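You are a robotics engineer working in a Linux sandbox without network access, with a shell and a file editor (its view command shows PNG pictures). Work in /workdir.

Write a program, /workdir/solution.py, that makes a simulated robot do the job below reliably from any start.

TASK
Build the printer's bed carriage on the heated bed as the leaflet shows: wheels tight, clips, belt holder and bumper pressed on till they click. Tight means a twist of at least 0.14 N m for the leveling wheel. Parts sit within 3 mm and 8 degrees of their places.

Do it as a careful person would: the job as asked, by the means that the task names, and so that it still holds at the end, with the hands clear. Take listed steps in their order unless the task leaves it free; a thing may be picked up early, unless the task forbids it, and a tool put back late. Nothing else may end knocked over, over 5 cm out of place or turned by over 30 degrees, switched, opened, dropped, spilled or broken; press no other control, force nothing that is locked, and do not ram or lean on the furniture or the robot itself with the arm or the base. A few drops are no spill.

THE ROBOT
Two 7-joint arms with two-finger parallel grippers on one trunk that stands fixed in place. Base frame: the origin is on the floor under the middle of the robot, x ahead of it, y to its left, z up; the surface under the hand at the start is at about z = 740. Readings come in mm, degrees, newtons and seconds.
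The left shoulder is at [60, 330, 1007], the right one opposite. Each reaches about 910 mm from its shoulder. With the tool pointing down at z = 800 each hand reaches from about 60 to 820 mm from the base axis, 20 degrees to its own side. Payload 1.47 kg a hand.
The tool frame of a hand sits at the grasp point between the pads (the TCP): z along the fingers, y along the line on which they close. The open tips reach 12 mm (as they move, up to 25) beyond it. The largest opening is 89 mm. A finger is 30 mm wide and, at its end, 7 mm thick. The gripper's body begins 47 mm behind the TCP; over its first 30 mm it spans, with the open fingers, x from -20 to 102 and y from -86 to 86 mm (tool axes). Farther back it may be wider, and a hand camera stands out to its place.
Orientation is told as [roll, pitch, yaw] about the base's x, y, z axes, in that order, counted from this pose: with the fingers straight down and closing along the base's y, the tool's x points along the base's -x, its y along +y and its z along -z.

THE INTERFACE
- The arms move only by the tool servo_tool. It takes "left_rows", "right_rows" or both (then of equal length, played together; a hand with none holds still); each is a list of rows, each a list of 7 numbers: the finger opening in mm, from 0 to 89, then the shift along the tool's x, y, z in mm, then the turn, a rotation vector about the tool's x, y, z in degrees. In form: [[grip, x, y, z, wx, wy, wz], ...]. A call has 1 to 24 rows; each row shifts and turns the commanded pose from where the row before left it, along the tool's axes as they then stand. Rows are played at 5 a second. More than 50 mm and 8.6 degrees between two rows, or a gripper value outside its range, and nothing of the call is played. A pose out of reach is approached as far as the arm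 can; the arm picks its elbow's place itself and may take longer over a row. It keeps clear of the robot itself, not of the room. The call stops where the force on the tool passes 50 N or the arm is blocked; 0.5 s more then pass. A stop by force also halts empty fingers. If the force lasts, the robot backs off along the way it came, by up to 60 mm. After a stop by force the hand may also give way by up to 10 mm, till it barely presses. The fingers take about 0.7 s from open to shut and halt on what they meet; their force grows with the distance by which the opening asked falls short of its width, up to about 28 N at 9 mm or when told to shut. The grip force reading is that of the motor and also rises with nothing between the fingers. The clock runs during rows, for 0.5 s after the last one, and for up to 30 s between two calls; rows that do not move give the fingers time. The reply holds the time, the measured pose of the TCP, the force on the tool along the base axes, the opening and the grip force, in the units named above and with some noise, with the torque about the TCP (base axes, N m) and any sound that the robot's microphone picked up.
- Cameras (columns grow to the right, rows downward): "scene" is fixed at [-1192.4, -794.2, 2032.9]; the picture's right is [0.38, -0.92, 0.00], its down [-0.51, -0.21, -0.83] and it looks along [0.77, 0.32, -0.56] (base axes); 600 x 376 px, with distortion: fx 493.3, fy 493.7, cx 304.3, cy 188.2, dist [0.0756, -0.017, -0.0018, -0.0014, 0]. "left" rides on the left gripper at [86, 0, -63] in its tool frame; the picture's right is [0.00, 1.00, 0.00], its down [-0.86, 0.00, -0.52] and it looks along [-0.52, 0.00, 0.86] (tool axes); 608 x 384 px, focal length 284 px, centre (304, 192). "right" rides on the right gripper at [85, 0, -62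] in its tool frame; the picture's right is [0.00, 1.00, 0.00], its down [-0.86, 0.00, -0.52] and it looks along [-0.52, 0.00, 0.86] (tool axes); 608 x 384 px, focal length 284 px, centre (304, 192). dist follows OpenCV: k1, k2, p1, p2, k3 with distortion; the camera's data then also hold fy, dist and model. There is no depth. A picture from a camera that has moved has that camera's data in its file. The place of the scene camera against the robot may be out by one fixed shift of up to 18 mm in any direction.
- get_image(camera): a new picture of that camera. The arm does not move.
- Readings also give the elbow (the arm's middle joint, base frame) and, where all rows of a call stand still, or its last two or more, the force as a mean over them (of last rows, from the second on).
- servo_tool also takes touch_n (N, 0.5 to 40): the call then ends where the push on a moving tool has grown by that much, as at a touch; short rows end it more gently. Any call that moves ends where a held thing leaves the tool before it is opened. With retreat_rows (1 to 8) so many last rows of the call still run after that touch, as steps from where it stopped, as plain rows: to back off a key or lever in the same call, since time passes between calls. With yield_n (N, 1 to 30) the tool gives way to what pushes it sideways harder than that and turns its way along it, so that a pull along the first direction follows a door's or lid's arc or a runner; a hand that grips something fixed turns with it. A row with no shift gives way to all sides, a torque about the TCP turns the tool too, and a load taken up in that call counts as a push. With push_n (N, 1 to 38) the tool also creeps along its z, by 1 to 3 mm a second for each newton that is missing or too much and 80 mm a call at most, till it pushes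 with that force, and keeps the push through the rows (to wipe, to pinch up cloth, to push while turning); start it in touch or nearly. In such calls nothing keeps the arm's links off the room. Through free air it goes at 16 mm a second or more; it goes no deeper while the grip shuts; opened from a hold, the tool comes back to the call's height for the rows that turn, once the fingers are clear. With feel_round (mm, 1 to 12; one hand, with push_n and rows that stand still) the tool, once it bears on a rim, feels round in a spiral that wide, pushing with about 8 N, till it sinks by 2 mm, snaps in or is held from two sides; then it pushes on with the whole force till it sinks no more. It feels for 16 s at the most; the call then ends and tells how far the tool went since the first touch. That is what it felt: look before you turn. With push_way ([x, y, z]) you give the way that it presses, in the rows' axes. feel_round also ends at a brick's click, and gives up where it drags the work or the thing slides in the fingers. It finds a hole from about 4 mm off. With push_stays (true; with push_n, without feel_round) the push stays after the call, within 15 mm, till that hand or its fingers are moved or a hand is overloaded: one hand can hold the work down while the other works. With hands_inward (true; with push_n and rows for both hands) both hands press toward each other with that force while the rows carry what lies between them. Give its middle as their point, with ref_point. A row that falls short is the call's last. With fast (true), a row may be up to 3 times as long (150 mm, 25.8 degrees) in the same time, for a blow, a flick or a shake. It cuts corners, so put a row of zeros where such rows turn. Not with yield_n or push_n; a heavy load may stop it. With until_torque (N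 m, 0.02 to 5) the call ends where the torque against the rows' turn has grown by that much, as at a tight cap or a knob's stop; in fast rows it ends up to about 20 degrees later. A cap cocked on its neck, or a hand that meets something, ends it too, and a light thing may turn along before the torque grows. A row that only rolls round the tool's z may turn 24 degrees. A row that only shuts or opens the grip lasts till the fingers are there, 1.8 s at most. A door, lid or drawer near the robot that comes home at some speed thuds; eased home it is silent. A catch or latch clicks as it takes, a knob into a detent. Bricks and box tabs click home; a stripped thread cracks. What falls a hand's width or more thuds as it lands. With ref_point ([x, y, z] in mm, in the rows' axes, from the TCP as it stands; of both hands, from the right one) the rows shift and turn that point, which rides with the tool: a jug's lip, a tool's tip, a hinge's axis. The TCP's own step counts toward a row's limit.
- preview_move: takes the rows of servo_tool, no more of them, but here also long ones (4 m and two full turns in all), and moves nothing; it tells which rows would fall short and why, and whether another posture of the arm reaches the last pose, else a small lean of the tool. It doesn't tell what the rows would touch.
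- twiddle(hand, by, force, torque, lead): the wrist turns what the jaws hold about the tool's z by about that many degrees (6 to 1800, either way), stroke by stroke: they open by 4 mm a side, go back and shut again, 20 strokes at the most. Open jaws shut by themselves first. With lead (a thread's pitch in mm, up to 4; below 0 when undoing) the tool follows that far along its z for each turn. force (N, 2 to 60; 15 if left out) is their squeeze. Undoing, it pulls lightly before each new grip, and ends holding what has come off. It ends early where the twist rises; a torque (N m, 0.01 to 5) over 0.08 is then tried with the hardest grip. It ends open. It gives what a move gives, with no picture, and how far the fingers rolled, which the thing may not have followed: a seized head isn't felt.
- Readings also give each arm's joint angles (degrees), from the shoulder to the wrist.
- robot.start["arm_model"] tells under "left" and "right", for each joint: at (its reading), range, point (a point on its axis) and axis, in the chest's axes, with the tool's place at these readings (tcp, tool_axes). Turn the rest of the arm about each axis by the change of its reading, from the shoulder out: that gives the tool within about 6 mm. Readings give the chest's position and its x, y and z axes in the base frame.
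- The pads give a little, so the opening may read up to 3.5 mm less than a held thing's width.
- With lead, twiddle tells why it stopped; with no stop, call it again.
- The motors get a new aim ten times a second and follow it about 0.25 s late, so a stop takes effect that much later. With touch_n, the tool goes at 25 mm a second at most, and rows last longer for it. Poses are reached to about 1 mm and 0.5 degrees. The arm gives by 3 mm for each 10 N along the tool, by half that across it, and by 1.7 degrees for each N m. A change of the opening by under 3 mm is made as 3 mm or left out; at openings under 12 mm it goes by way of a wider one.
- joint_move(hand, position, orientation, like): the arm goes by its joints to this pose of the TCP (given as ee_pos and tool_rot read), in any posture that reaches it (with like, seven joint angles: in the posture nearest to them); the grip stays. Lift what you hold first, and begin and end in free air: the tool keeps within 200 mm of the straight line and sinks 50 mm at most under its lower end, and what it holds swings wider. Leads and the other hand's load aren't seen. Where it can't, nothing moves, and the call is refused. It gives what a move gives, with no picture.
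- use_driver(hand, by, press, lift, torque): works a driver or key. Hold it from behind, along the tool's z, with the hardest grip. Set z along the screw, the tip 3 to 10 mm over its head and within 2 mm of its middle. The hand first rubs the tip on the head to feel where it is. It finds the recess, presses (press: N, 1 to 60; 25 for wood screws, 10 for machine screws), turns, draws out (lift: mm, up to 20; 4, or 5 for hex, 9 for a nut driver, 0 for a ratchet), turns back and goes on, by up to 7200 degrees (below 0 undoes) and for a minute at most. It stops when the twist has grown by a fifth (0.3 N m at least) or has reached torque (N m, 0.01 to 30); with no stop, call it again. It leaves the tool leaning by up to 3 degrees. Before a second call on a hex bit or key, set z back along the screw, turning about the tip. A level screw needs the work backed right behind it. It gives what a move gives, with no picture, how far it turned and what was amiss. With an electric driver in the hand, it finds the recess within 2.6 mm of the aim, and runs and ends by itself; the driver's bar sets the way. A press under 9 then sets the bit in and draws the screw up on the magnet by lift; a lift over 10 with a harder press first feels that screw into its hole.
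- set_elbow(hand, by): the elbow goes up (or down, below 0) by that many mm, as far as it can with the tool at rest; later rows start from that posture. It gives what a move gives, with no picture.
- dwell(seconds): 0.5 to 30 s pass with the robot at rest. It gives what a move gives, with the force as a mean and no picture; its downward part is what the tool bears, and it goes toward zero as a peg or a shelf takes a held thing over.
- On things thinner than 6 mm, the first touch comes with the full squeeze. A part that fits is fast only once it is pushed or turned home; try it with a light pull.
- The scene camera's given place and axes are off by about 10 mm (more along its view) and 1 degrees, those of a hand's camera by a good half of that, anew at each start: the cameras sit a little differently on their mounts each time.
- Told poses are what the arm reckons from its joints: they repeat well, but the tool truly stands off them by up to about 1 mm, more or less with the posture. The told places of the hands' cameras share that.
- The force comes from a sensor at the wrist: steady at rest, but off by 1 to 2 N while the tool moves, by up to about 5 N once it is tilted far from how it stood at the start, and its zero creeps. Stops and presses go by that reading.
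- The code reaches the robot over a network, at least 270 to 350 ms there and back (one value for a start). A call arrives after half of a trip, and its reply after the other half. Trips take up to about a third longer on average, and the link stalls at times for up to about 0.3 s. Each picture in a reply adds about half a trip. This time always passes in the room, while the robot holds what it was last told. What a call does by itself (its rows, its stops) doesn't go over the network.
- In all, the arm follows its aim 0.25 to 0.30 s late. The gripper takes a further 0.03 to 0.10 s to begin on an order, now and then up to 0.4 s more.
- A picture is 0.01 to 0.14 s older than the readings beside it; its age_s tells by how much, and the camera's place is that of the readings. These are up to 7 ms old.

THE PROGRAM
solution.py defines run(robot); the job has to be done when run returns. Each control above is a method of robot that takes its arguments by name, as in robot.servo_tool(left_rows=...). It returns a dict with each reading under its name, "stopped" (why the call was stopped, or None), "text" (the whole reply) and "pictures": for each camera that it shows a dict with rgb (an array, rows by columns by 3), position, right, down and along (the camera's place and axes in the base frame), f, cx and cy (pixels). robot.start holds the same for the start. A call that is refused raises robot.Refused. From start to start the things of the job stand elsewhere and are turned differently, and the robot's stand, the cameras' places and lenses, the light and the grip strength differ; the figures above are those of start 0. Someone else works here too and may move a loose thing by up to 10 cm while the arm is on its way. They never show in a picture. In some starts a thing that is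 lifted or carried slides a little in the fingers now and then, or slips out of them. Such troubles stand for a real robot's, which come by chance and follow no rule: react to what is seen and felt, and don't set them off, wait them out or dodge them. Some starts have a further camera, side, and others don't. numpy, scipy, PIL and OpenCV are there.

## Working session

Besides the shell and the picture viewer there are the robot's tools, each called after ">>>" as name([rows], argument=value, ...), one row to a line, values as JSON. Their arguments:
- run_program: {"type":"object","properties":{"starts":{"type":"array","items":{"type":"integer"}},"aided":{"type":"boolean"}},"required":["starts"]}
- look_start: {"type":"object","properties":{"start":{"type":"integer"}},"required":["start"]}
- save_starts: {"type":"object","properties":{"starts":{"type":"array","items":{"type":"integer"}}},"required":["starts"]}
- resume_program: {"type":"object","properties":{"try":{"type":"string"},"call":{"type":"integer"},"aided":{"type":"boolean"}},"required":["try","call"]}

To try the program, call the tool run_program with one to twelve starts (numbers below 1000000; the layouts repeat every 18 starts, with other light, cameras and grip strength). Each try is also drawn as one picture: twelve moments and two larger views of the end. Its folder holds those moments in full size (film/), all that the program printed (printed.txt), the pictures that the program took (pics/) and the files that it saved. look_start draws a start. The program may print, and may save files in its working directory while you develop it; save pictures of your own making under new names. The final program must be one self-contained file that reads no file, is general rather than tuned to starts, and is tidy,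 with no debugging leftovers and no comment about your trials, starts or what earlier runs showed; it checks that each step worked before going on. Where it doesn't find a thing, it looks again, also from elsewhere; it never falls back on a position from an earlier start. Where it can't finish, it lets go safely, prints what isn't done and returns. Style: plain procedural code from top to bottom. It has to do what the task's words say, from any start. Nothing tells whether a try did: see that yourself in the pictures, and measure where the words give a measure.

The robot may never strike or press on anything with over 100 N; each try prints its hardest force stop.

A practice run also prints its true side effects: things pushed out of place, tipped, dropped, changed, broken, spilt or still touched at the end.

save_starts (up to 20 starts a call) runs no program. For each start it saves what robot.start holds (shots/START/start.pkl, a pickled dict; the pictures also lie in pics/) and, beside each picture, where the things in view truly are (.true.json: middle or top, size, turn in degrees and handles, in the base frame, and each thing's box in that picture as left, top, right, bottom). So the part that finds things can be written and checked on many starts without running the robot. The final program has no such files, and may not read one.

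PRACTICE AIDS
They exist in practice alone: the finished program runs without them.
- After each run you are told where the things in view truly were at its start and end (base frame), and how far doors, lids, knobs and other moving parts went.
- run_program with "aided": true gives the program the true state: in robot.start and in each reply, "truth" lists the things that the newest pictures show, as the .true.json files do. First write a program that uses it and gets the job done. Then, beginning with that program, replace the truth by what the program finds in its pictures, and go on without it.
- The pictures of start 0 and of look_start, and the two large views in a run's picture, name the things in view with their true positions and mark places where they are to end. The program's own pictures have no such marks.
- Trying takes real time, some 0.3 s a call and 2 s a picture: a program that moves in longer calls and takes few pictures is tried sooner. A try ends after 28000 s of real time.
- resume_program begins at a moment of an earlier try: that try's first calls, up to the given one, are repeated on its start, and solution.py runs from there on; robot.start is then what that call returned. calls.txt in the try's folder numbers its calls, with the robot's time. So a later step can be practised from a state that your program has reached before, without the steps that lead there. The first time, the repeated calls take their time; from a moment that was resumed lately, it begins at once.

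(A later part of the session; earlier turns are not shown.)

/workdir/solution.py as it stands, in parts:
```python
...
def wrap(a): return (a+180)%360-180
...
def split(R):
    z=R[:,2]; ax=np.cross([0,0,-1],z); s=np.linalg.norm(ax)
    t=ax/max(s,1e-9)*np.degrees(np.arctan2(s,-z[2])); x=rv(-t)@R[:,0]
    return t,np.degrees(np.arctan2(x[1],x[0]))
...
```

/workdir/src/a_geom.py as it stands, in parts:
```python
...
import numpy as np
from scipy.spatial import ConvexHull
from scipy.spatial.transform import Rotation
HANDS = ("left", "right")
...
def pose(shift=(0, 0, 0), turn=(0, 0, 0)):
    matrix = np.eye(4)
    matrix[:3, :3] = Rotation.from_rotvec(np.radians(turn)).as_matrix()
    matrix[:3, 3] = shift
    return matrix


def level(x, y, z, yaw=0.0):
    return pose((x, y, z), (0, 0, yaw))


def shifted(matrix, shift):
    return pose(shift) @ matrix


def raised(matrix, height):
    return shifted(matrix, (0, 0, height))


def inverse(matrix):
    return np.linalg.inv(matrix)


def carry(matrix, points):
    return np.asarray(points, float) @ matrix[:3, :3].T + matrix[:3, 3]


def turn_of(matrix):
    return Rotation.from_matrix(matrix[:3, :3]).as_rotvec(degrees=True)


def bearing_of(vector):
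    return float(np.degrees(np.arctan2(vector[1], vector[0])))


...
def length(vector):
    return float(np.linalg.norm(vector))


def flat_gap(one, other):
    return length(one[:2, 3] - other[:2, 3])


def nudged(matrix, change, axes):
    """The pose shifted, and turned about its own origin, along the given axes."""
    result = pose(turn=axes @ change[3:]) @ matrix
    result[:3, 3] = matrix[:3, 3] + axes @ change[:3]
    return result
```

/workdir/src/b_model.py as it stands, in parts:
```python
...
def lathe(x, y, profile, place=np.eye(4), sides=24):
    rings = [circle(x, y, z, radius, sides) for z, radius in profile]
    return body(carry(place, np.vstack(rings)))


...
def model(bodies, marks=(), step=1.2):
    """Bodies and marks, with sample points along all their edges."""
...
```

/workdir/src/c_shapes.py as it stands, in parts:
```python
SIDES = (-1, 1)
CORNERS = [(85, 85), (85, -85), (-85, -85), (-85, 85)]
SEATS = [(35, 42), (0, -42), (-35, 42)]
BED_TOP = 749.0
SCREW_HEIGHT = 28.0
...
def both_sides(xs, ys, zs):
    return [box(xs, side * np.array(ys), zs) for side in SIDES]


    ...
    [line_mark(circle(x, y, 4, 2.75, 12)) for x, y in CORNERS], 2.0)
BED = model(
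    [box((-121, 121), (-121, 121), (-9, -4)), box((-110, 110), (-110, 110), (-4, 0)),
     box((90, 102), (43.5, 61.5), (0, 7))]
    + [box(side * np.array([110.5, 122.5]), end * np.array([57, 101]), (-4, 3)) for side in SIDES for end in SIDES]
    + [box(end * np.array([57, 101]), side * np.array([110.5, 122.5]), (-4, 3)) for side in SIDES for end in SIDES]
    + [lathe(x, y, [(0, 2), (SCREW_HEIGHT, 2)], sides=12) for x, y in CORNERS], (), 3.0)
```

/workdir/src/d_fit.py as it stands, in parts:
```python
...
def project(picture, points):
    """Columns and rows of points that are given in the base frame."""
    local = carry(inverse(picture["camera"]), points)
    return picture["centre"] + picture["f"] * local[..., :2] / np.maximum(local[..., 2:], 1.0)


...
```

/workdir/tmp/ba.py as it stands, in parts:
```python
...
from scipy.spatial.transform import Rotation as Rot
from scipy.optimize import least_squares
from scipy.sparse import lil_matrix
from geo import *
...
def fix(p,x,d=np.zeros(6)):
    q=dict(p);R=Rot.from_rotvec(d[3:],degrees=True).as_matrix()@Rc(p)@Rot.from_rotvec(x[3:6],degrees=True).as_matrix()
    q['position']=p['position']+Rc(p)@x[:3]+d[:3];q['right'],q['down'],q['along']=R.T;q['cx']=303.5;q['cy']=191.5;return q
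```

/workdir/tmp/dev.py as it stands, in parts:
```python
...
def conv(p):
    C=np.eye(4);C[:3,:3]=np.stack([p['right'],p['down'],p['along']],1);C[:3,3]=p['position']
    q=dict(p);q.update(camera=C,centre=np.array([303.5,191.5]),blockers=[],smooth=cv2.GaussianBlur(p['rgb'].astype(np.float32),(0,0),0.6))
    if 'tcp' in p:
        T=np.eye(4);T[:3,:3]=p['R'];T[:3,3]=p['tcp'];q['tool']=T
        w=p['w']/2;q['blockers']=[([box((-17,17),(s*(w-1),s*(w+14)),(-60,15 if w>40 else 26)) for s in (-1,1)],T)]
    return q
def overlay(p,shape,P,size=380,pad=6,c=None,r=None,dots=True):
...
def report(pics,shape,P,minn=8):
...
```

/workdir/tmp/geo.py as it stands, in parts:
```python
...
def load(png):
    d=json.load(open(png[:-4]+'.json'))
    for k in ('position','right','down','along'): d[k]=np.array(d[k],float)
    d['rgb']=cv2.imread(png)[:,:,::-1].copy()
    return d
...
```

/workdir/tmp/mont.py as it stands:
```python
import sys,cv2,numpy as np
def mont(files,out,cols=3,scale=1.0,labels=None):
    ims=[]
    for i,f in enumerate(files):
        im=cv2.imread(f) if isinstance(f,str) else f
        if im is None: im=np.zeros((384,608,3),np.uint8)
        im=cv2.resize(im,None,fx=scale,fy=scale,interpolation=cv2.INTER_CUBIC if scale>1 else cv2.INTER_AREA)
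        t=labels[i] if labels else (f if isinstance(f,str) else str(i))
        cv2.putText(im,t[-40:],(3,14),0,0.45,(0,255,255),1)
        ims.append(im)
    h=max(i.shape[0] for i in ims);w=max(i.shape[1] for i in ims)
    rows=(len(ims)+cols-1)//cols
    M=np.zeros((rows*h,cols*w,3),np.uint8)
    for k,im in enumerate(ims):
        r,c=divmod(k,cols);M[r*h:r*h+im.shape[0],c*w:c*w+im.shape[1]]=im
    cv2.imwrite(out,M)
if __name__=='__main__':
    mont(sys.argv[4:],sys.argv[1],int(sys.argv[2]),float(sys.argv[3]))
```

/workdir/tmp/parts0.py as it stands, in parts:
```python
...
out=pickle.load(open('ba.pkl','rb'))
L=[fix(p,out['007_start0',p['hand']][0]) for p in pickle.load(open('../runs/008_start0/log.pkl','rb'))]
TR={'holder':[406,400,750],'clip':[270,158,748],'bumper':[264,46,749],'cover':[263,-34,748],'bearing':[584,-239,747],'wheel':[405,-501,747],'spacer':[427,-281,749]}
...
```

View /workdir/tmp/a.png

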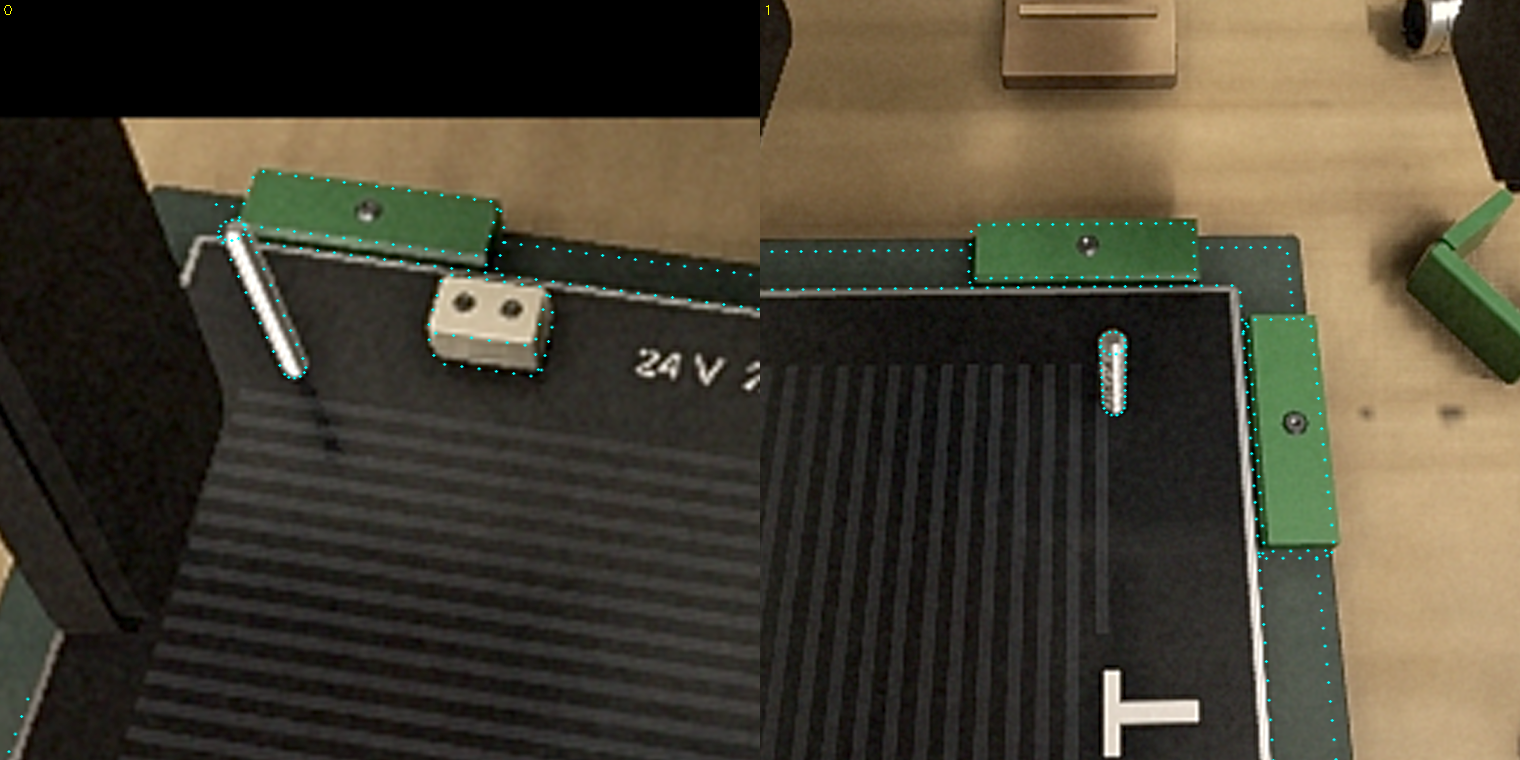

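```bash
cd /workdir/tmp; cat > t2.py <<'E'
from ba import fix
from dev import *
out=pickle.load(open('ba.pkl','rb'))
def bed(J=123.3,a=56.3,b=102,i=110.6,o=123.6,t=2.4,jz=-4,B=110,H=27.8):
  return model(
    [box((-J,J), (-J,J), (-9, jz)), box((-B, B), (-B, B), (jz, 0)),
     box((90, 102), (44, 61.5), (0, 7))]
    + [box(side * np.array([i, o]), end * np.array([a, b]), (jz, t)) for side in SIDES for end in SIDES]
    + [box(end * np.array([a, b]), side * np.array([i, o]), (jz, t)) for side in SIDES for end in SIDES]
    + [lathe(x, y, [(0, 2), (H, 2)], sides=12) for x, y in CORNERS], (), 3.0)
M=bed()
for run,g in(('007_start0',(442,0)),('007_start5',(442,100)),('007_start2',(562,-50))):
 L=[conv(fix(p,out[run,p['hand']][0])) for p in pickle.load(open('../runs/%s/log.pkl'%run,'rb'))]
 for h in HANDS:
  ps=[p for p in L if p['tag'] in('bed','screw') and p['hand']==h]
  Q,s=fit(ps[:-4],M,level(*g,749),(3,3,1,0,0,0.5));print(Q[:3,3],turn_of(Q),s)
  Qs=[fit([p],M,Q,(.5,.5,.5,.05,.05,.05),start=Q)[0] for p in ps]
  report(ps,M,Qs,20)
E
python3 t2.py
```

```text
[440.84   0.15 749.21] [0.   0.   0.08] 0.7217619208657423
    r:-0.07 x-123.6:-0.39 x-123.3:-0.57 x-110.6:-0.55 x-110.0:+0.41 x-102.0:-0.02 x-56.3:-1.13 x56.3:+1.47 x90.0:+0.20 x102.0:-0.12 x110.0:-0.46 x110.6:-0.22 x123.3:+0.51 x123.6:+0.43 y-123.6:-0.62 y-123.3:-0.63 y-110.6:+0.27 y-110.0:+0.35 y-102.0:-0.18 y-56.3:-1.59 y44.0:+0.11 y56.3:+1.20 y61.5:+0.04 y102.0:-0.17 y110.0:-0.54 y110.6:+0.36 y123.3:+0.28 y123.6:+0.21 z-9.0:+0.73 z-4.0:-0.22 z0.0:+0.35 z2.4:-0.32 z7.0:+0.01 z27.8:-0.26
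[440.89   2.24 748.84] [0.   0.   0.06] 0.7775024777006938
    r:-0.05 x-123.6:-0.27 x-123.3:-0.43 x-110.6:-0.46 x-110.0:+0.31 x-102.0:-0.05 x-56.3:-1.05 x56.3:+1.38 x90.0:+0.25 x102.0:+0.10 x110.0:-0.28 x110.6:-0.20 x123.3:+0.41 x123.6:+0.50 y-123.6:-0.43 y-123.3:-0.39 y-110.6:+0.32 y-110.0:+0.16 y-102.0:-0.27 y-56.3:-1.56 y44.0:+0.10 y56.3:+1.11 y61.5:+0.25 y102.0:-0.12 y110.0:-0.42 y110.6:+0.47 y123.3:+0.27 y123.6:+0.19 z-9.0:+1.10 z-4.0:-0.16 z0.0:+0.21 z2.4:-0.31 z7.0:-0.11 z27.8:-0.28
[441.26  99.35 748.47] [-0.   -0.   -0.08] 0.7115764180897622
    r:+0.08 x-123.6:-0.11 x-123.3:-0.44 x-110.6:-0.45 x-110.0:+0.20 x-102.0:+0.05 x-56.3:-1.09 x56.3:+1.42 x90.0:+0.05 x102.0:+0.05 x110.0:-0.18 x110.6:-0.31 x123.3:+0.67 x123.6:+0.20 y-123.6:-0.31 y-123.3:-0.85 y-110.6:+0.41 y-110.0:+0.16 y-102.0:-0.24 y-56.3:-1.39 y44.0:+0.16 y56.3:+1.31 y61.5:+0.60 y102.0:+0.09 y110.0:-0.13 y110.6:+0.25 y123.3:+0.47 y123.6:+0.04 z-9.0:+1.01 z-4.0:-0.85 z0.0:+0.27 z2.4:-0.27 z7.0:-0.18 z27.8:-0.48
[441.95 100.61 748.92] [-0.    0.   -0.03] 0.7755013831258645
    r:-0.03 x-123.6:-0.27 x-123.3:-0.39 x-110.6:-0.55 x-110.0:+0.41 x-102.0:+0.07 x-56.3:-1.21 x56.3:+1.50 x90.0:+0.33 x102.0:+0.04 x110.0:-0.45 x110.6:-0.27 x123.3:+0.41 x123.6:+0.42 y-123.6:-0.35 y-123.3:-0.33 y-110.6:+0.18 y-110.0:+0.40 y-102.0:-0.09 y-56.3:-1.46 y44.0:+0.39 y56.3:+1.25 y61.5:+0.42 y102.0:+0.02 y110.0:-0.41 y110.6:+0.43 y123.3:+0.41 y123.6:+0.35 z-9.0:-0.02 z-4.0:-0.16 z0.0:+0.35 z2.4:-0.36 z7.0:-0.29 z27.8:-0.31
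[558.79 -50.42 748.98] [-0.   -0.    0.01] 0.3231338264963013
    r:+0.13 x-110.0:-0.05 x-56.3:+0.05 x56.3:+0.32 x90.0:+0.31 x102.0:-0.17 x110.0:-0.05 x110.6:+0.39 x123.3:+1.11 x123.6:-0.10 y-123.6:-0.35 y-123.3:-0.64 y-110.6:+0.61 y-110.0:+0.11 y56.3:-0.34 y110.0:-0.14 y110.6:-0.44 y123.3:+0.41 y123.6:+0.29 z-9.0:+0.86 z-4.0:+0.09 z0.0:+0.09 z2.4:-0.35 z7.0:-0.68 z27.8:+0.30
[562.22 -48.11 749.19] [ 0.   -0.   -0.01] 0.30553147216923876
    r:-0.02 x-110.0:+0.14 x-56.3:+0.58 x56.3:+0.67 x90.0:+0.27 x102.0:-0.03 x110.0:-2.52 x110.6:+0.34 x123.3:-0.02 x123.6:+0.40 y-123.6:-0.48 y-123.3:-0.32 y-110.6:+0.37 y-110.0:+0.10 y-56.3:-0.00 y56.3:-0.07 y110.0:-0.11 y110.6:-0.45 y123.3:+0.36 y123.6:+0.40 z-9.0:+0.21 z-4.0:+0.07 z0.0:+0.07 z2.4:-0.60 z7.0:-0.68 z27.8:+0.56
```

```bash
cd /workdir/tmp; cat > t2.py <<'E'
from ba import fix
from dev import *
out=pickle.load(open('ba.pkl','rb'))
def bed(J=123.9,a=57.7,b=102,i=110.6,o=123.9,t=2.1,jz=-4,B=109.7,H=27.6):
  return model(
    [box((-J,J), (-J,J), (-9, jz)), box((-B, B), (-B, B), (jz, 0.2)),
     box((90.2, 102), (44.2, 61.8), (0, 7))]
    + [box(side * np.array([i, o]), end * np.array([a, b]), (jz, t)) for side in SIDES for end in SIDES]
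    + [box(end * np.array([a, b]), side * np.array([i, o]), (jz, t)) for side in SIDES for end in SIDES]
    + [lathe(x, y, [(0, 2), (H, 2)], sides=12) for x, y in CORNERS], (), 3.0)
M=bed();ims=[]
for run,g in(('007_start2',(562,-50)),):
 L=[conv(fix(p,out[run,p['hand']][0])) for p in pickle.load(open('../runs/%s/log.pkl'%run,'rb'))]
 for h in HANDS:
  ps=[p for p in L if p['tag'] in('bed','screw') and p['hand']==h]
  Q,s=fit(ps[:-4],M,level(*g,749),(3,3,1,0,0,0.5));print(Q[:3,3],turn_of(Q),s)
  ims.append(overlay(ps[1],M,Q,700))
mont(ims,'a.png',2,1)
E
python3 t2.py; python3 -c "
import json
for s in range(18):
    d=json.load(open('/workdir/shots/%d/pics/000_scene.true.json'%s)); d=d.get('things',d)
    print(s,[(t['centre'],t['yaw']) for t in d if t['name']=='heated bed'])"
```

```text
[559.02 -50.54 748.88] [ 0. -0. -0.] 0.3618926911702577
[560.21 -48.08 749.11] [-0.   -0.    0.01] 0.33670797695932975
0 [([442.0, 0.0, 761.0], -90.0)]
1 []
2 []
3 []
4 []
5 []
6 []
7 []
8 []
9 []
10 []
11 []
12 []
13 []
14 []
15 []
16 []
17 []
```

View /workdir/tmp/a.png

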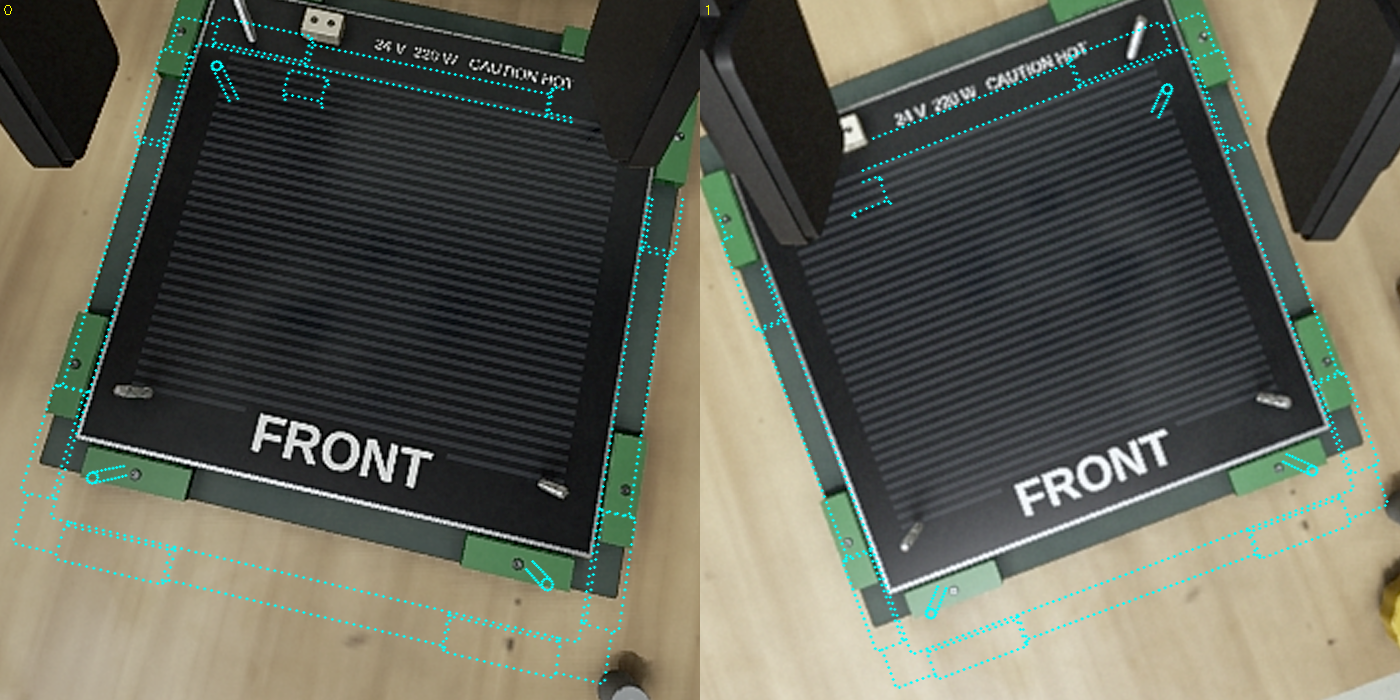

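```bash
cd /workdir/tmp; python3 -c "
from mont import mont
mont(['../shots/%d/pics/000_%s.png'%(s,'right' if s%2 else 'left') for s in range(18)],'a.png',4,0.62,[str(s) for s in range(18)])"
```

```text
(no output)
```

View /workdir/tmp/a.png

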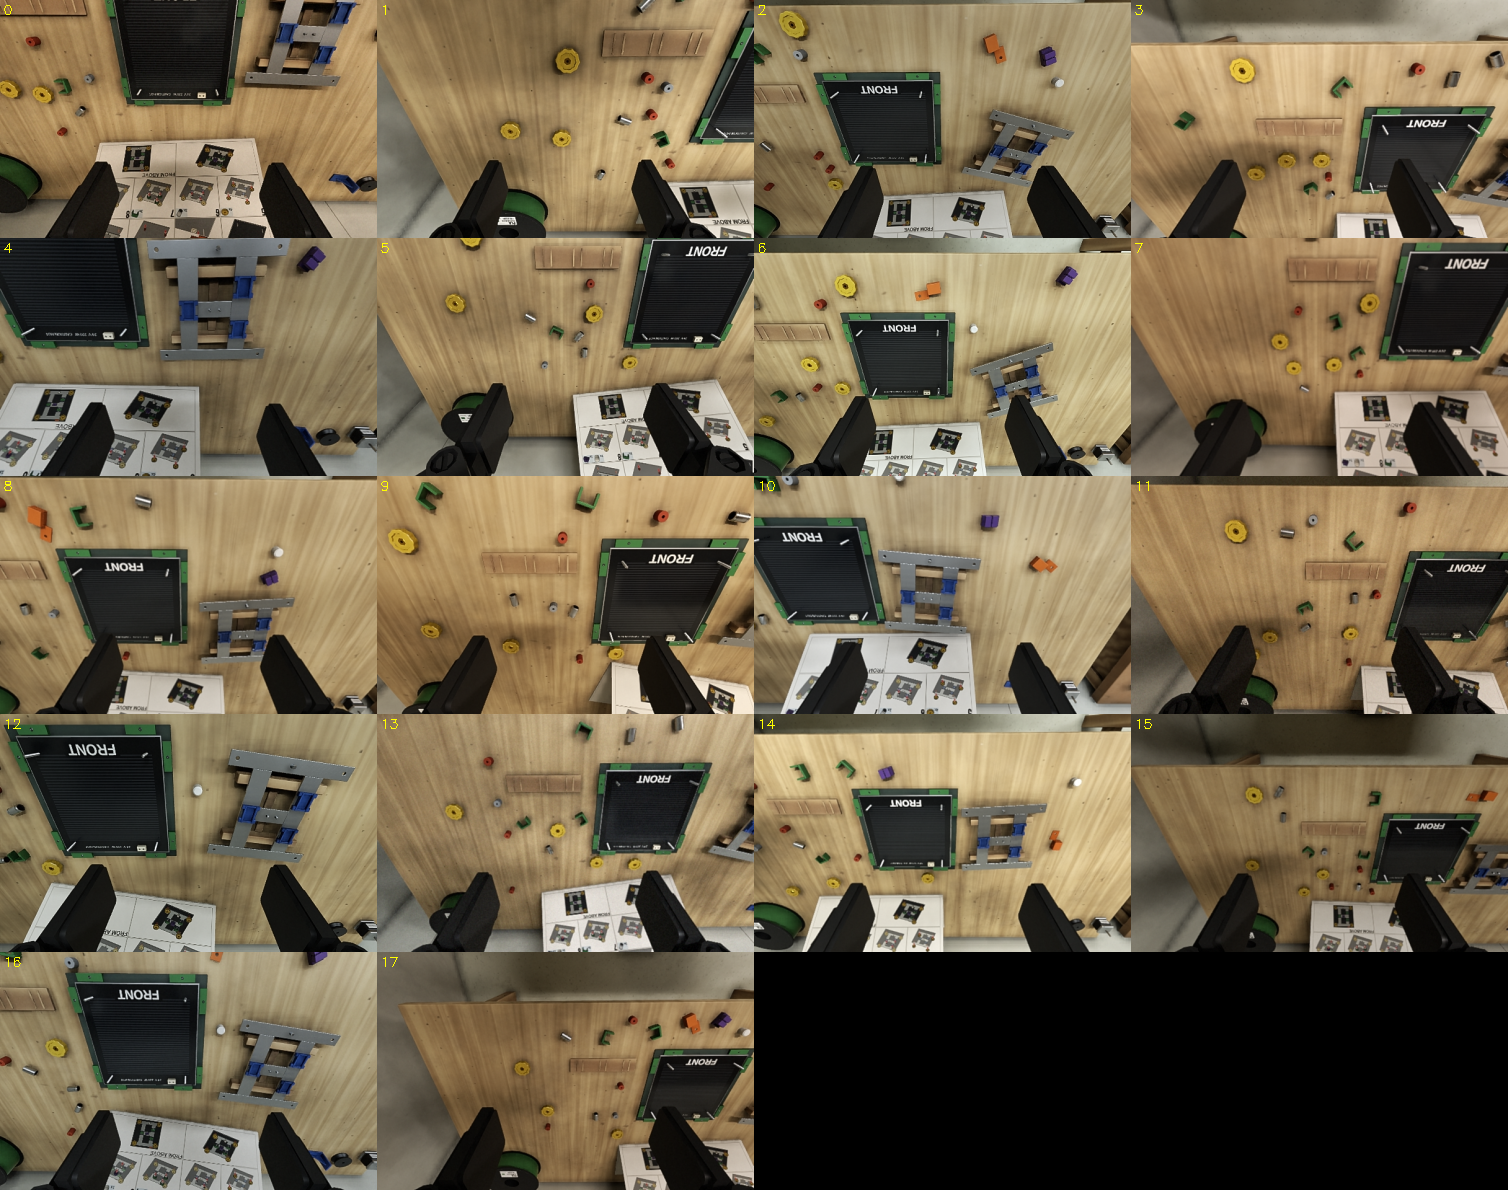

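```bash
cd /workdir; python3 - <<'E'
import re
s=open('src/c_shapes.py').read()
i=s.index('BED = model(')
s=s[:i]+'''BED = model(
    [box((-124, 124), (-124, 124), (-9, -4)), box((-109.7, 109.7), (-109.7, 109.7), (-4, 0)),
     box((90.2, 102), (44.2, 61.8), (0, 7))]
    + [each for side in SIDES for each in both_sides(side * np.array([110.7, 124]), (57.8, 102), (-4, 2))]
    + [each for side in SIDES for each in both_sides(side * np.array([57.8, 102]), (110.7, 124), (-4, 2))]
    + [lathe(x, y, [(0, 2), (SCREW_HEIGHT - 0.3, 2)], sides=12) for x, y in CORNERS], (), 3.0)
'''
s=s.replace('SEATS = [(35, 42), (0, -42), (-35, 42)]','SEATS = [(34.3, 42), (0, -42), (-34.3, 42)]')
open('src/c_shapes.py','w').write(s)
s=open('src/a_geom.py').read()
s=s.replace('from scipy.spatial import ConvexHull','from scipy.optimize import least_squares\nfrom scipy.spatial import ConvexHull')
open('src/a_geom.py','w').write(s)
E
cd tmp; cat > t3.py <<'E'
from dev import *
import time
def calib(pics,mount,bed,key):
    marks=np.array([(x,y,0) for x in(-100,0,100) for y in(-100,0,100)],float)
    for spread in((7,7,7,.5,.5,1),(.7,.7,.7,.15,.15,.15)):
        seen=[]
        for p in pics:
            p['camera']=p[key]@mount
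            place,share=fit([p],BED,bed,spread)
            px=project(p,carry(place,marks));ok=(np.abs(px-p['centre'])<p['centre']+30).all(1)
            seen.append((p,marks[ok],px[ok],share))
        def res(x):
            m=mount@pose(x[:3],x[3:6]);b=nudged(bed,np.r_[x[6:9],0,0,x[9]],np.eye(3))
            return np.concatenate([(project(dict(p,camera=p[key]@m),carry(b,k))-px).ravel() for p,k,px,_ in seen]+[x[:3]/10,x[3:6]/1,[(b[2,3]-749)/0.3]])
        r=least_squares(res,np.zeros(10),loss='soft_l1',f_scale=.5);x=r.x
        mount=mount@pose(x[:3],x[3:6]);bed=nudged(bed,np.r_[x[6:9],0,0,x[9]],np.eye(3))
    return mount,bed,np.sqrt(np.mean(r.fun[:-7]**2)),[round(s[3],2) for s in seen]
for run,g in(('007_start0',(442,0)),('007_start5',(442,100)),('007_start2',(592,-50))):
 L=[conv(p) for p in pickle.load(open('../runs/%s/log.pkl'%run,'rb'))]
 for h in HANDS:
  ps=[p for p in L if p['tag'] in('bed',) and p['hand']==h]
  for p in ps: p['told']=p['camera']
  m0=inverse(ps[0]['tool'])@ps[0]['told']
  for key,m in(('tool',m0),('told',np.eye(4))):
    t=time.time();M,B,rms,sh=calib(ps,m,level(*g,749),key)
    print(run,h,key,B[:3,3],turn_of(B)[2].round(2),(inverse(m)@M)[:3,3],turn_of(inverse(m)@M),'rms %.2f'%rms,min(sh),'%.1fs'%(time.time()-t))
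E
python3 t3.py
```

```text
007_start0 left tool [441.96  -0.54 748.95] 0.12 [-0.28 -1.16  2.56] [-0.39 -0.36 -0.39] rms 0.22 0.82 2.5s
007_start0 left told [440.87  -0.01 749.09] 0.24 [-0.29 -1.78  2.02] [-0.32 -0.22 -0.38] rms 0.25 0.82 1.9s
007_start0 right tool [441.81   0.04 748.63] 0.03 [  2.22  -5.59 -14.7 ] [-0.06 -0.   -0.18] rms 0.19 0.8 2.4s
007_start0 right told [440.94   2.1  749.04] 0.18 [  3.42  -6.41 -15.82] [-0.04  0.17 -0.3 ] rms 0.21 0.8 2.9s
007_start5 left tool [442.3   99.75 748.42] 0.38 [-2.4  -1.1   2.82] [ 0.11  0.67 -0.18] rms 0.30 0.57 2.5s
007_start5 left told [441.36  99.7  748.3 ] 0.4 [-1.61 -1.92  2.51] [ 0.16  0.52 -0.25] rms 0.36 0.58 2.4s
007_start5 right tool [442.05 100.   748.97] 0.18 [-9.85  8.61 -5.73] [-0.21  0.2  -0.11] rms 0.20 0.79 2.5s
007_start5 right told [442.05 100.73 748.98] 0.14 [-8.58  9.04 -5.82] [-0.11  0.11 -0.16] rms 0.19 0.79 2.0s
007_start2 left tool [592.44 -50.11 748.92] -0.09 [-6.73 -2.35  4.92] [-0.11 -0.54  0.27] rms 0.19 0.83 2.0s
007_start2 left told [591.73 -50.34 749.03] 0.31 [-7.27 -2.57  4.69] [-0.07 -0.38 -0.12] rms 0.14 0.81 1.9s
007_start2 right tool [591.59 -48.98 748.9 ] -0.11 [ 2.25  4.   -6.83] [0.01 0.5  0.24] rms 0.26 0.75 2.4s
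007_start2 right told [590.41 -48.09 749.03] 0.01 [ 2.22  2.97 -7.67] [0.05 0.58 0.16] rms 0.16 0.75 2.1s
```

```bash
cd /workdir; cat > src/e_arms.py <<'E'


# ---------------------------------------------------------------- moving the arms

SHOULDERS = {"left": np.array([60.0, 330.0, 1007.0]), "right": np.array([60.0, -330.0, 1007.0])}
FINGERS_DOWN = pose(turn=(180, 0, 0))
WIDE_OPEN = 89.0
cell = {}


def order(control, **arguments):
    cell["reply"] = getattr(cell["robot"], control)(**arguments)
    return cell["reply"]


def reading(hand, name):
    return cell["reply"][f"{hand}_{name}"]


def tool(hand):
    matrix = pose(reading(hand, "ee_pos"))
    turned = Rotation.from_euler("xyz", reading(hand, "tool_rot"), degrees=True).as_matrix()
    matrix[:3, :3] = turned @ np.diag([-1, 1, -1])
    return matrix


def hand_pose(position, side, lean=0.0):
    """The tool with its camera toward the bearing side; a lean above 0 lifts the camera."""
    return level(*position, side) @ pose(turn=(0, -lean, 0)) @ FINGERS_DOWN


def outward(hand, position):
    return bearing_of(np.asarray(position)[:2] - SHOULDERS[hand][:2])


def tilt_and_side(matrix):
    """The turn that tilts the tool from straight down, and its camera's bearing before that."""
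    axis = np.cross(-UP, matrix[:3, 2])
    tilt = axis / max(length(axis), 1e-9) * np.degrees(np.arctan2(length(axis), -matrix[2, 2]))
    return tilt, bearing_of(pose(turn=-tilt)[:3, :3] @ matrix[:3, 0])


def wrist_twist(hand, matrix):
    return wrap(tilt_and_side(matrix)[1] - outward(hand, matrix[:3, 3]))


def route(hand, start, goal, stride):
    """Poses along the straight line, turning the way that keeps the wrist within its range."""
    tilts, sides = zip(tilt_and_side(start), tilt_and_side(goal))
    swing = (wrist_twist(hand, goal) - wrist_twist(hand, start)
             + outward(hand, goal[:3, 3]) - outward(hand, start[:3, 3]))
    if abs(wrap(swing)) < 3 and flat_gap(start, goal) < 60:
        swing = wrap(swing)
    way = goal[:3, 3] - start[:3, 3]
    count = int(max(length(way) / stride, (length(tilts[1] - tilts[0]) + abs(swing)) / 8)) + 1
    return [pose(start[:3, 3] + k * way, tilts[0] + k * (tilts[1] - tilts[0]))
            @ hand_pose((0, 0, 0), sides[0] + k * swing) for k in np.arange(1, count + 1) / count]


def rows_through(hand, goals, grip, stride=45.0):
    poses = [cell["aim"][hand]]
    for goal in goals:
        poses += route(hand, poses[-1], goal, stride)
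    steps = [inverse(one) @ other for one, other in zip(poses, poses[1:])]
    return [[float(value) for value in (grip, *step[:3, 3], *turn_of(step))] for step in steps]


def move(hand, *goals, grip=None, stride=45.0, **options):
    """Go through the goals; true if the last one was reached."""
    if grip is not None:
        cell["grip"][hand] = float(np.clip(grip, 0, WIDE_OPEN))
    rows = rows_through(hand, goals, cell["grip"][hand], stride)
    for first in range(0, len(rows), 24):
        reply = order("servo_tool", **{f"{hand}_rows": rows[first:first + 24]}, **options)
        if reply["stopped"] or "out of reach" in reply["text"]:
            cell["aim"][hand] = tool(hand)
            return False
    cell["aim"][hand] = goals[-1]
    return True


def set_grip(hand, opening):
    move(hand, cell["aim"][hand], grip=opening)


def settle(hand, goal, within=0.2, tries=5):
    """Correct the aim until the measured pose meets the goal."""
    for _ in range(tries):
        miss = inverse(tool(hand)) @ goal
        if flat_gap(tool(hand), goal) < within and length(miss[:3, 3]) < 4 * within:
            break
        move(hand, cell["aim"][hand] @ pose(0.8 * miss[:3, 3], 0.5 * turn_of(miss)))
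E
cat > src/f_look.py <<'E'


# ---------------------------------------------------------------- looking

def finger_bodies(opening):
    tip = 12 + 13 * np.sqrt(max(0.0, 1 - (opening / WIDE_OPEN) ** 2))
    return both_sides((-15.5, 15.5), (opening / 2 - 0.5, opening / 2 + 14), (-60, tip + 1))


def take_picture(hand):
    shot = cell["robot"].get_image(camera=hand)["pictures"][hand]
    rgb = np.asarray(shot["rgb"])
    return {"rgb": rgb, "smooth": cv2.GaussianBlur(rgb.astype(np.float32), (0, 0), 0.6), "f": shot["f"],
            "centre": np.array([shot["cx"], shot["cy"]]) - 0.5, "hand": hand,
            "tool": tool(hand), "camera": tool(hand) @ cell["mount"][hand],
            "blockers": [(finger_bodies(reading(hand, "width")), tool(hand))]}


def told_mount(hand):
    shot = cell["robot"].start["pictures"][hand]
    camera = pose(shot["position"])
    camera[:3, :3] = Rotation.from_matrix(np.array([shot["right"], shot["down"], shot["along"]]).T).as_matrix()
    return inverse(tool(hand)) @ camera


def viewpoint(hand, target, distance, side, lean):
    """The tool's pose from which its camera looks straight at the target."""
    turned = hand_pose((0, 0, 0), side, lean)
    return shifted(turned, np.asarray(target) - carry(turned @ cell["mount"][hand], (0, 0, distance)))


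def mount_misses(change, mount, bed, sightings):
    """How far the bed's marks fall from where they were seen, with mount and bed changed."""
    mount = mount @ pose(change[:3], change[3:6])
    bed = bed @ level(*change[6:])
    misses = [(project(dict(picture, camera=picture["tool"] @ mount), carry(bed, marks)) - pixels).ravel()
              for picture, marks, pixels in sightings]
    return np.concatenate(misses + [change[:3] / 10, change[3:6], [(bed[2, 3] - BED_TOP) / 0.3]])


def calibrate(pictures, mount, bed):
    """The camera's true mount and the bed's pose, from several pictures of the bed."""
    marks = np.array(list(itertools.product((-100, 0, 100), (-100, 0, 100), [0])), float)
    for spread in ((8, 8, 8, 0.5, 0.5, 1), (1.5, 1.5, 1.5, 0.2, 0.2, 0.2)):
        sightings = []
        for picture in pictures:
            picture["camera"] = picture["tool"] @ mount
            place, share = fit([picture], BED, bed, spread)
            pixels = project(picture, carry(place, marks))
            inside = (np.abs(pixels - picture["centre"]) < picture["centre"] + 30).all(1)
            if share > 0.4:
                sightings.append((picture, marks[inside], pixels[inside]))
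        change = least_squares(mount_misses, np.zeros(10), loss="soft_l1", f_scale=0.5,
                               args=(mount, bed, sightings)).x
        mount, bed = mount @ pose(change[:3], change[3:6]), bed @ level(*change[6:])
    return mount, bed, len(sightings)
E
cat > tmp/probelib.py <<'E'

import pickle
LOG=[]
np.set_printoptions(precision=2,suppress=True,linewidth=170)
MOUNT0={'left':None}
def init(robot):
    cell.update(robot=robot,reply=robot.start)
    cell['aim']={h:tool(h) for h in HANDS};cell['grip']={h:(89. if reading(h,'width')>88 else reading(h,'width')) for h in HANDS}
def say(h,tag=''):
    r=cell['reply']; print(tag,h[0],tool(h)[:3,3],r[h+'_tool_rot'],'F',r[h+'_wrist_force'],'T',r[h+'_torque'],'w',r[h+'_width'],r[h+'_gripper_force'],'t',r['clock'],'|',r['stopped'] or '','|',*[l for l in r['text'].split('\n') if not l.startswith(('left_','right_','chest','clock','head','left joints','right joints'))])
def pic(h,tag=''):
    p=take_picture(h);LOG.append({k:v for k,v in p.items() if k!='smooth'}|{'tag':tag});return p
def dump(): pickle.dump(LOG,open('log.pkl','wb'))
E
cat > probe.sh <<'E'
#!/bin/bash
cat src/[a-y]_*.py tmp/probelib.py "$1" > solution.py
E
chmod +x probe.sh; cat > tmp/p1.py <<'E'
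def run(robot):
    init(robot);cell['mount']={h:told_mount(h) for h in HANDS}
    bed=level(442,0,749)
    for h,s in(('left',1),('right',-1)):
        o='right' if h=='left' else 'left'
        move(o,hand_pose((350,-s*450,1000),outward(o,(350,-s*450))+s*-100))
        ps=[]
        for d,side,lean in((240,-40,31),(200,-40,0),(240,-100,10),(240,-170,15),(200,30,20)):
            print(move(h,viewpoint(h,bed[:3,3],d,s*side,lean)),end=' ');ps.append(pic(h,'bed'))
        cell['mount'][h],b,n=calibrate(ps,cell['mount'][h],bed)
        print(h,n,b[:3,3],turn_of(b),'pose(%s,%s)'%(cell['mount'][h][:3,3].round(2).tolist(),turn_of(cell['mount'][h]).round(3).tolist()))
    h='right'
    # what a touch does to the aim
    g=hand_pose((330,-200,790),0);move(h,g,grip=0);say(h,'above');settle(h,g);say(h,'settled')
    move(h,raised(g,-40),touch_n=3);say(h,'touch')
    move(h,cell['aim'][h]);say(h,'zero')
    move(h,raised(cell['aim'][h],10));say(h,'up10')
    move(h,raised(cell['aim'][h],-20),touch_n=10,stride=2);say(h,'touch')
    move(h,raised(cell['aim'][h],10));say(h,'up10')
    for w in(16,30,40,50,70):
        move(h,raised(g,-10),grip=w);move(h,raised(g,-40),touch_n=2,stride=2);say(h,'touch w%d'%w)
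    move(h,g)
    dump()
E
./probe.sh tmp/p1.py
```

```text
(no output)
```

>>> run_program(starts=[0])

```text
start 0: the program ran to its end; ended at 79 s after 46 calls; force stops 0; side effects: none; picture: runs/009_start0/film.png
truly, at the start (base frame, mm): terminal cover middle [263.0, -34.0, 748.0], turned -152.0 degrees; short spacer middle [501.0, -194.0, 747.0], turned -107.0 degrees; tall spacer middle [427.0, -281.0, 749.0], turned -71.0 degrees; tall spacer middle [644.0, -305.0, 749.0], turned 82.0 degrees; carriage plate middle [410.0, 240.0, 770.0], turned -92.0 degrees; linear bearing middle [285.0, -374.0, 747.0], turned 37.0 degrees; linear bearing middle [584.0, -239.0, 747.0], turned -135.0 degrees; leveling wheel middle [539.0, -310.0, 747.0], turned 106.0 degrees; leveling wheel middle [392.0, -393.0, 747.0], turned 126.0 degrees; leveling wheel middle [527.0, -381.0, 747.0], turned 21.0 degrees; leveling wheel middle [405.0, -501.0, 747.0], turned -169.0 degrees; bearing clip middle [270.0, 158.0, 748.0], turned -13.0 degrees; bearing clip middle [279.0, -108.0, 748.0], turned 129.0 degrees; bearing clip middle [519.0, -257.0, 748.0], turned -179.0 degrees; end bumper middle [264.0, 46.0, 749.0], turned 84.0 degrees; heated bed middle [442.0, 0.0, 761.0], turned -90.0 degrees
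truly, at the end (base frame, mm): terminal cover middle [263.0, -34.0, 748.0], turned -152.0 degrees; short spacer middle [501.0, -194.0, 747.0], turned -107.0 degrees; tall spacer middle [427.0, -281.0, 749.0], turned -71.0 degrees; tall spacer middle [644.0, -305.0, 749.0], turned 82.0 degrees; tall spacer middle [308.0, -241.0, 749.0], turned -38.0 degrees; carriage plate middle [410.0, 240.0, 770.0], turned -92.0 degrees; linear bearing middle [285.0, -374.0, 747.0], turned 37.0 degrees; linear bearing middle [275.0, -180.0, 747.0], turned -79.0 degrees; linear bearing middle [584.0, -239.0, 747.0], turned -135.0 degrees; leveling wheel middle [539.0, -310.0, 747.0], turned 106.0 degrees; leveling wheel middle [392.0, -393.0, 747.0], turned 126.0 degrees; leveling wheel middle [527.0, -381.0, 747.0], turned 21.0 degrees; bearing clip middle [270.0, 158.0, 748.0], turned -13.0 degrees; bearing clip middle [279.0, -108.0, 748.0], turned 129.0 degrees; bearing clip middle [519.0, -257.0, 748.0], turned -179.0 degrees; end bumper middle [264.0, 46.0, 749.0], turned 84.0 degrees
ort by 19.0 mm and 7.0 degrees)
settled r [ 348.5 -421.4  996. ] [0.2, 0.9, 63.1] F [-0.3, -0.1, -0.1] T [0.02, -0.05, 0.01] w 0.0 22.5 t 48.0 |  | right hand out of reach, approached as far as the arm can: row 1 (row 1: joint 2, 7 at its end (1 is at the shoulder); short by 28.0 mm and 7.0 degrees)
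touch r [ 348.6 -419.6  996. ] [0.6, 1.3, 63.6] F [0.0, 0.0, -0.1] T [0.0, 0.01, 0.0] w 0.0 22.9 t 49.1 |  | right hand out of reach, approached as far as the arm can: row 1 (row 1: joint 2, 7 at its end (1 is at the shoulder); short by 21.0 mm and 7.0 degrees)
zero r [ 348.6 -419.7  996. ] [0.6, 1.3, 63.6] F [0.0, -0.1, -0.1] T [0.02, 0.0, 0.01] w 0.0 22.0 t 50.2 |  |
up10 r [ 348.8 -419.8 1006.4] [0.6, 1.3, 63.6] F [0.0, -0.1, -0.4] T [0.01, 0.01, 0.01] w 0.0 22.6 t 51.3 |  |
touch r [ 347.4 -418.6  993.4] [0.6, 1.3, 63.6] F [-0.1, 0.1, -0.3] T [-0.01, -0.02, 0.03] w 0.0 22.3 t 54.0 |  | right hand out of reach, approached as far as the arm can: row 9 (row 9: joint 2, 7 at its end (1 is at the shoulder); short by 4.0 mm and 0.0 degrees)
up10 r [ 347.6 -418.8 1003.5] [0.5, 1.3, 63.6] F [0.0, 0.1, -0.2] T [-0.02, 0.0, 0.01] w 0.0 23.0 t 55.2 |  |
touch w16 r [ 340.4 -374.   991.4] [2.5, 3.9, 78.3] F [0.4, -0.1, 0.1] T [0.03, 0.06, 0.01] w 16.0 0.1 t 66.2 |  | right hand out of reach, approached as far as the arm can: row 14 (row 14: joint 2, 7 at its end (1 is at the shoulder); short by 3.0 mm and 1.0 degrees)
touch w30 r [ 337.8 -368.2  990.9] [2.9, 4.1, 80.3] F [-0.1, -0.3, -0.2] T [0.05, 0.0, 0.02] w 29.9 0.1 t 70.0 |  | right hand out of reach, approached as far as the arm can: row 6 (row 6: joint 2, 7 at its end (1 is at the shoulder); short by 3.0 mm and 1.0 degrees)
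touch w40 r [ 337.7 -365.3  990.4] [2.9, 4.1, 81.3] F [-0.1, -0.2, 0.0] T [0.05, -0.02, 0.02] w 40.0 0.0 t 72.5 |  | right hand out of reach, approached as far as the arm can: row 2 (row 2: joint 2, 7 at its end (1 is at the shoulder); short by 3.0 mm and 1.0 degrees)
touch w50 r [ 336.2 -362.7  989.9] [3.3, 4.4, 82.4] F [0.4, -0.2, -0.1] T [0.03, 0.07, 0.02] w 50.0 0.1 t 74.9 |  | right hand out of reach, approached as far as the arm can: row 2 (row 2: joint 2, 7 at its end (1 is at the shoulder); short by 3.0 mm and 1.0 degrees)
touch w70 r [ 335.6 -360.3  988.7] [3.0, 4.8, 82.8] F [0.2, -0.4, 0.2] T [0.06, 0.03, 0.0] w 70.0 0.1 t 77.4 |  | right hand out of reach, approached as far as the arm can: row 2 (row 2: joint 2, 7 at its end (1 is at the shoulder); short by 3.0 mm and 1.0 degrees)
```

```bash
cd /workdir; head -4 runs/009_start0/printed.txt | cut -c1-400; head -30 runs/009_start0/calls.txt | cut -c1-200; python3 -c "
import pickle,numpy as np
s=pickle.load(open('shots/0/start.pkl','rb'))
for h in('left','right'):
  m=s['arm_model'][h]
  print(h,{k:v for k,v in m.items() if k!='joints'} if isinstance(m,dict) else '')
  for j in (m['joints'] if 'joints' in m else m): print(j)
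"
```

```text
True True True True True left 5 [442.16  -0.53 748.95] [0.   0.   0.04] pose([86.57, -0.57, -60.28],[-24.424, -24.77, 87.307])
False False False False False right 5 [449.47   8.75 749.  ] [0.   0.   0.04] pose([82.87, 3.64, -64.25],[-24.509, -24.871, 87.395])
above r [ 350.7 -433.5  999.9] [-0.1, 0.5, 60.6] F [-0.1, 0.0, -0.3] T [-0.01, -0.01, 0.01] w 0.0 22.3 t 42.4 |  | right hand out of reach, approached as far as the arm can: row 1 (row 1: joint 2, 7 at its end (1 is at the shoulder); short by 19.0 mm and 7.0 degrees)
settled r [ 348.5 -421.4  996. ] [0.2, 0.9, 63.1] F [-0.3, -0.1, -0.1] T [0.02, -0.05, 0.01] w 0.0 22.5 t 48.0 |  | right hand out of reach, approached as far as the arm can: row 1 (row 1: joint 2, 7 at its end (1 is at the shoulder); short by 28.0 mm and 7.0 degrees)
1 2.4 s servo_tool
2 7.7 s servo_tool
3 8.1 s get_image
4 10.0 s servo_tool
5 10.5 s get_image
6 13.3 s servo_tool
7 13.7 s get_image
8 17.1 s servo_tool
9 17.5 s get_image
10 23.4 s servo_tool
11 25.6 s servo_tool
12 26.0 s get_image
13 31.7 s servo_tool
14 32.8 s servo_tool
15 33.2 s get_image
16 34.5 s servo_tool
17 34.8 s get_image
18 36.1 s servo_tool
19 36.5 s get_image
20 37.9 s servo_tool
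21 38.3 s get_image
22 39.6 s servo_tool
23 40.0 s get_image
24 42.4 s servo_tool
25 43.5 s servo_tool
26 44.6 s servo_tool
27 45.7 s servo_tool
28 46.9 s servo_tool
29 48.0 s servo_tool
30 49.1 s servo_tool
left {'at': [24.69, 5.09, 13.19, 95.5, -1.12, 79.51, -141.96], 'range': [[-175.0, 175.0], [-116.0, 118.0], [-175.0, 175.0], [-3.0, 181.0], [-175.0, 175.0], [-95.0, 178.0], [-175.0, 175.0]], 'point': [[60.0, 330.0, 0.0], [60.0, 330.0, 0.0], [83.6, 319.1, 291.8], [124.9, 287.0, 287.3], [402.2, 72.0, 301.3], [402.2, 72.0, 301.3], [462.0, 25.0, 204.4]], 'axis': [[0.0, 0.0, -1.0], [0.4178, 0.9085, 0.0], [-0.0806, 0.0371, -0.9961], [0.6133, 0.7896, -0.0203], [-0.7744, 0.6061, 0.1815], [0.6162, 0.7876, -0.001], [0.0002, 0.0011, 1.0]], 'slides': [False, False, False, False, False, False, False], 'tcp': [462.0, 24.9, 54.6], 'tool_axes': [[-1.0, 0.0, 0.0002], [0.0, 1.0, -0.0011], [-0.0002, -0.0011, -1.0]]}
at
range
point
axis
slides
tcp
tool_axes
right {'at': [105.33, -38.88, -87.89, 104.59, -39.59, 79.94, -153.73], 'range': [[-175.0, 175.0], [-116.0, 118.0], [-175.0, 175.0], [-3.0, 181.0], [-175.0, 175.0], [-95.0, 178.0], [-175.0, 175.0]], 'point': [[60.0, -330.0, 0.0], [60.0, -330.0, 0.0], [108.6, -507.4, 228.1], [158.8, -492.0, 229.3], [492.6, -382.8, 228.7], [492.6, -382.8, 228.7], [560.8, -349.2, 131.8]], 'axis': [[0.0, 0.0, 1.0], [-0.9644, -0.2644, 0.0], [0.166, -0.6053, 0.7785], [-0.2413, 0.7405, 0.6272], [0.8836, 0.4349, -0.1737], [-0.4417, 0.8972, -0.0005], [0.0011, 0.0, -1.0]], 'slides': [False, False, False, False, False, False, False], 'tcp': [561.0, -349.2, -18.0], 'tool_axes': [[-1.0, 0.001, -0.0011], [0.001, 1.0, 0.0], [0.0011, 0.0, -1.0]]}
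at
range
point
axis
slides
tcp
tool_axes
```

```bash
cd /workdir; python3 - <<'E'
s=open('src/e_arms.py').read()
a=s.index('def route(');b=s.index('def move(')
s=s[:a]+'''def route(hand, start, goal, twist, stride):
    """Poses along the straight line, turning the way that keeps the wrist within its range."""
    tilts, sides = zip(tilt_and_side(start), tilt_and_side(goal))
    twist += wrap(wrist_twist(hand, start) - twist)
    swing = wrist_twist(hand, goal) - twist + outward(hand, goal[:3, 3]) - outward(hand, start[:3, 3])
    if abs(wrap(swing)) < 3 and flat_gap(start, goal) < 60:
        swing = wrap(swing)
    way = goal[:3, 3] - start[:3, 3]
    count = int(max(length(way) / stride, (length(tilts[1] - tilts[0]) + abs(swing)) / 8)) + 1
    return [pose(start[:3, 3] + k * way, tilts[0] + k * (tilts[1] - tilts[0]))
            @ hand_pose((0, 0, 0), sides[0] + k * swing) for k in np.arange(1, count + 1) / count]


def rows_through(hand, goals, grip, stride=45.0):
    poses = [cell["aim"][hand]]
    twist = reading(hand, "joint angles")[6] * np.sign(SHOULDERS[hand][1])
    for goal in goals:
        poses += route(hand, poses[-1], goal, twist, stride)
        twist = wrist_twist(hand, goal)
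    steps = [inverse(one) @ other for one, other in zip(poses, poses[1:])]
    return [[float(value) for value in (grip, *step[:3, 3], *turn_of(step))] for step in steps]


'''+s[b:]
open('src/e_arms.py','w').write(s)
s=open('tmp/p1.py').read()
s=s.replace("ps.append(pic(h,'bed'))","ps.append(pic(h,'bed'));print(reading(h,'joint angles'),round(wrist_twist(h,tool(h))))").replace("(330,-200,790)","(380,-220,790)")
open('tmp/p1.py','w').write(s)
E
./probe.sh tmp/p1.py
```

```text
(no output)
```

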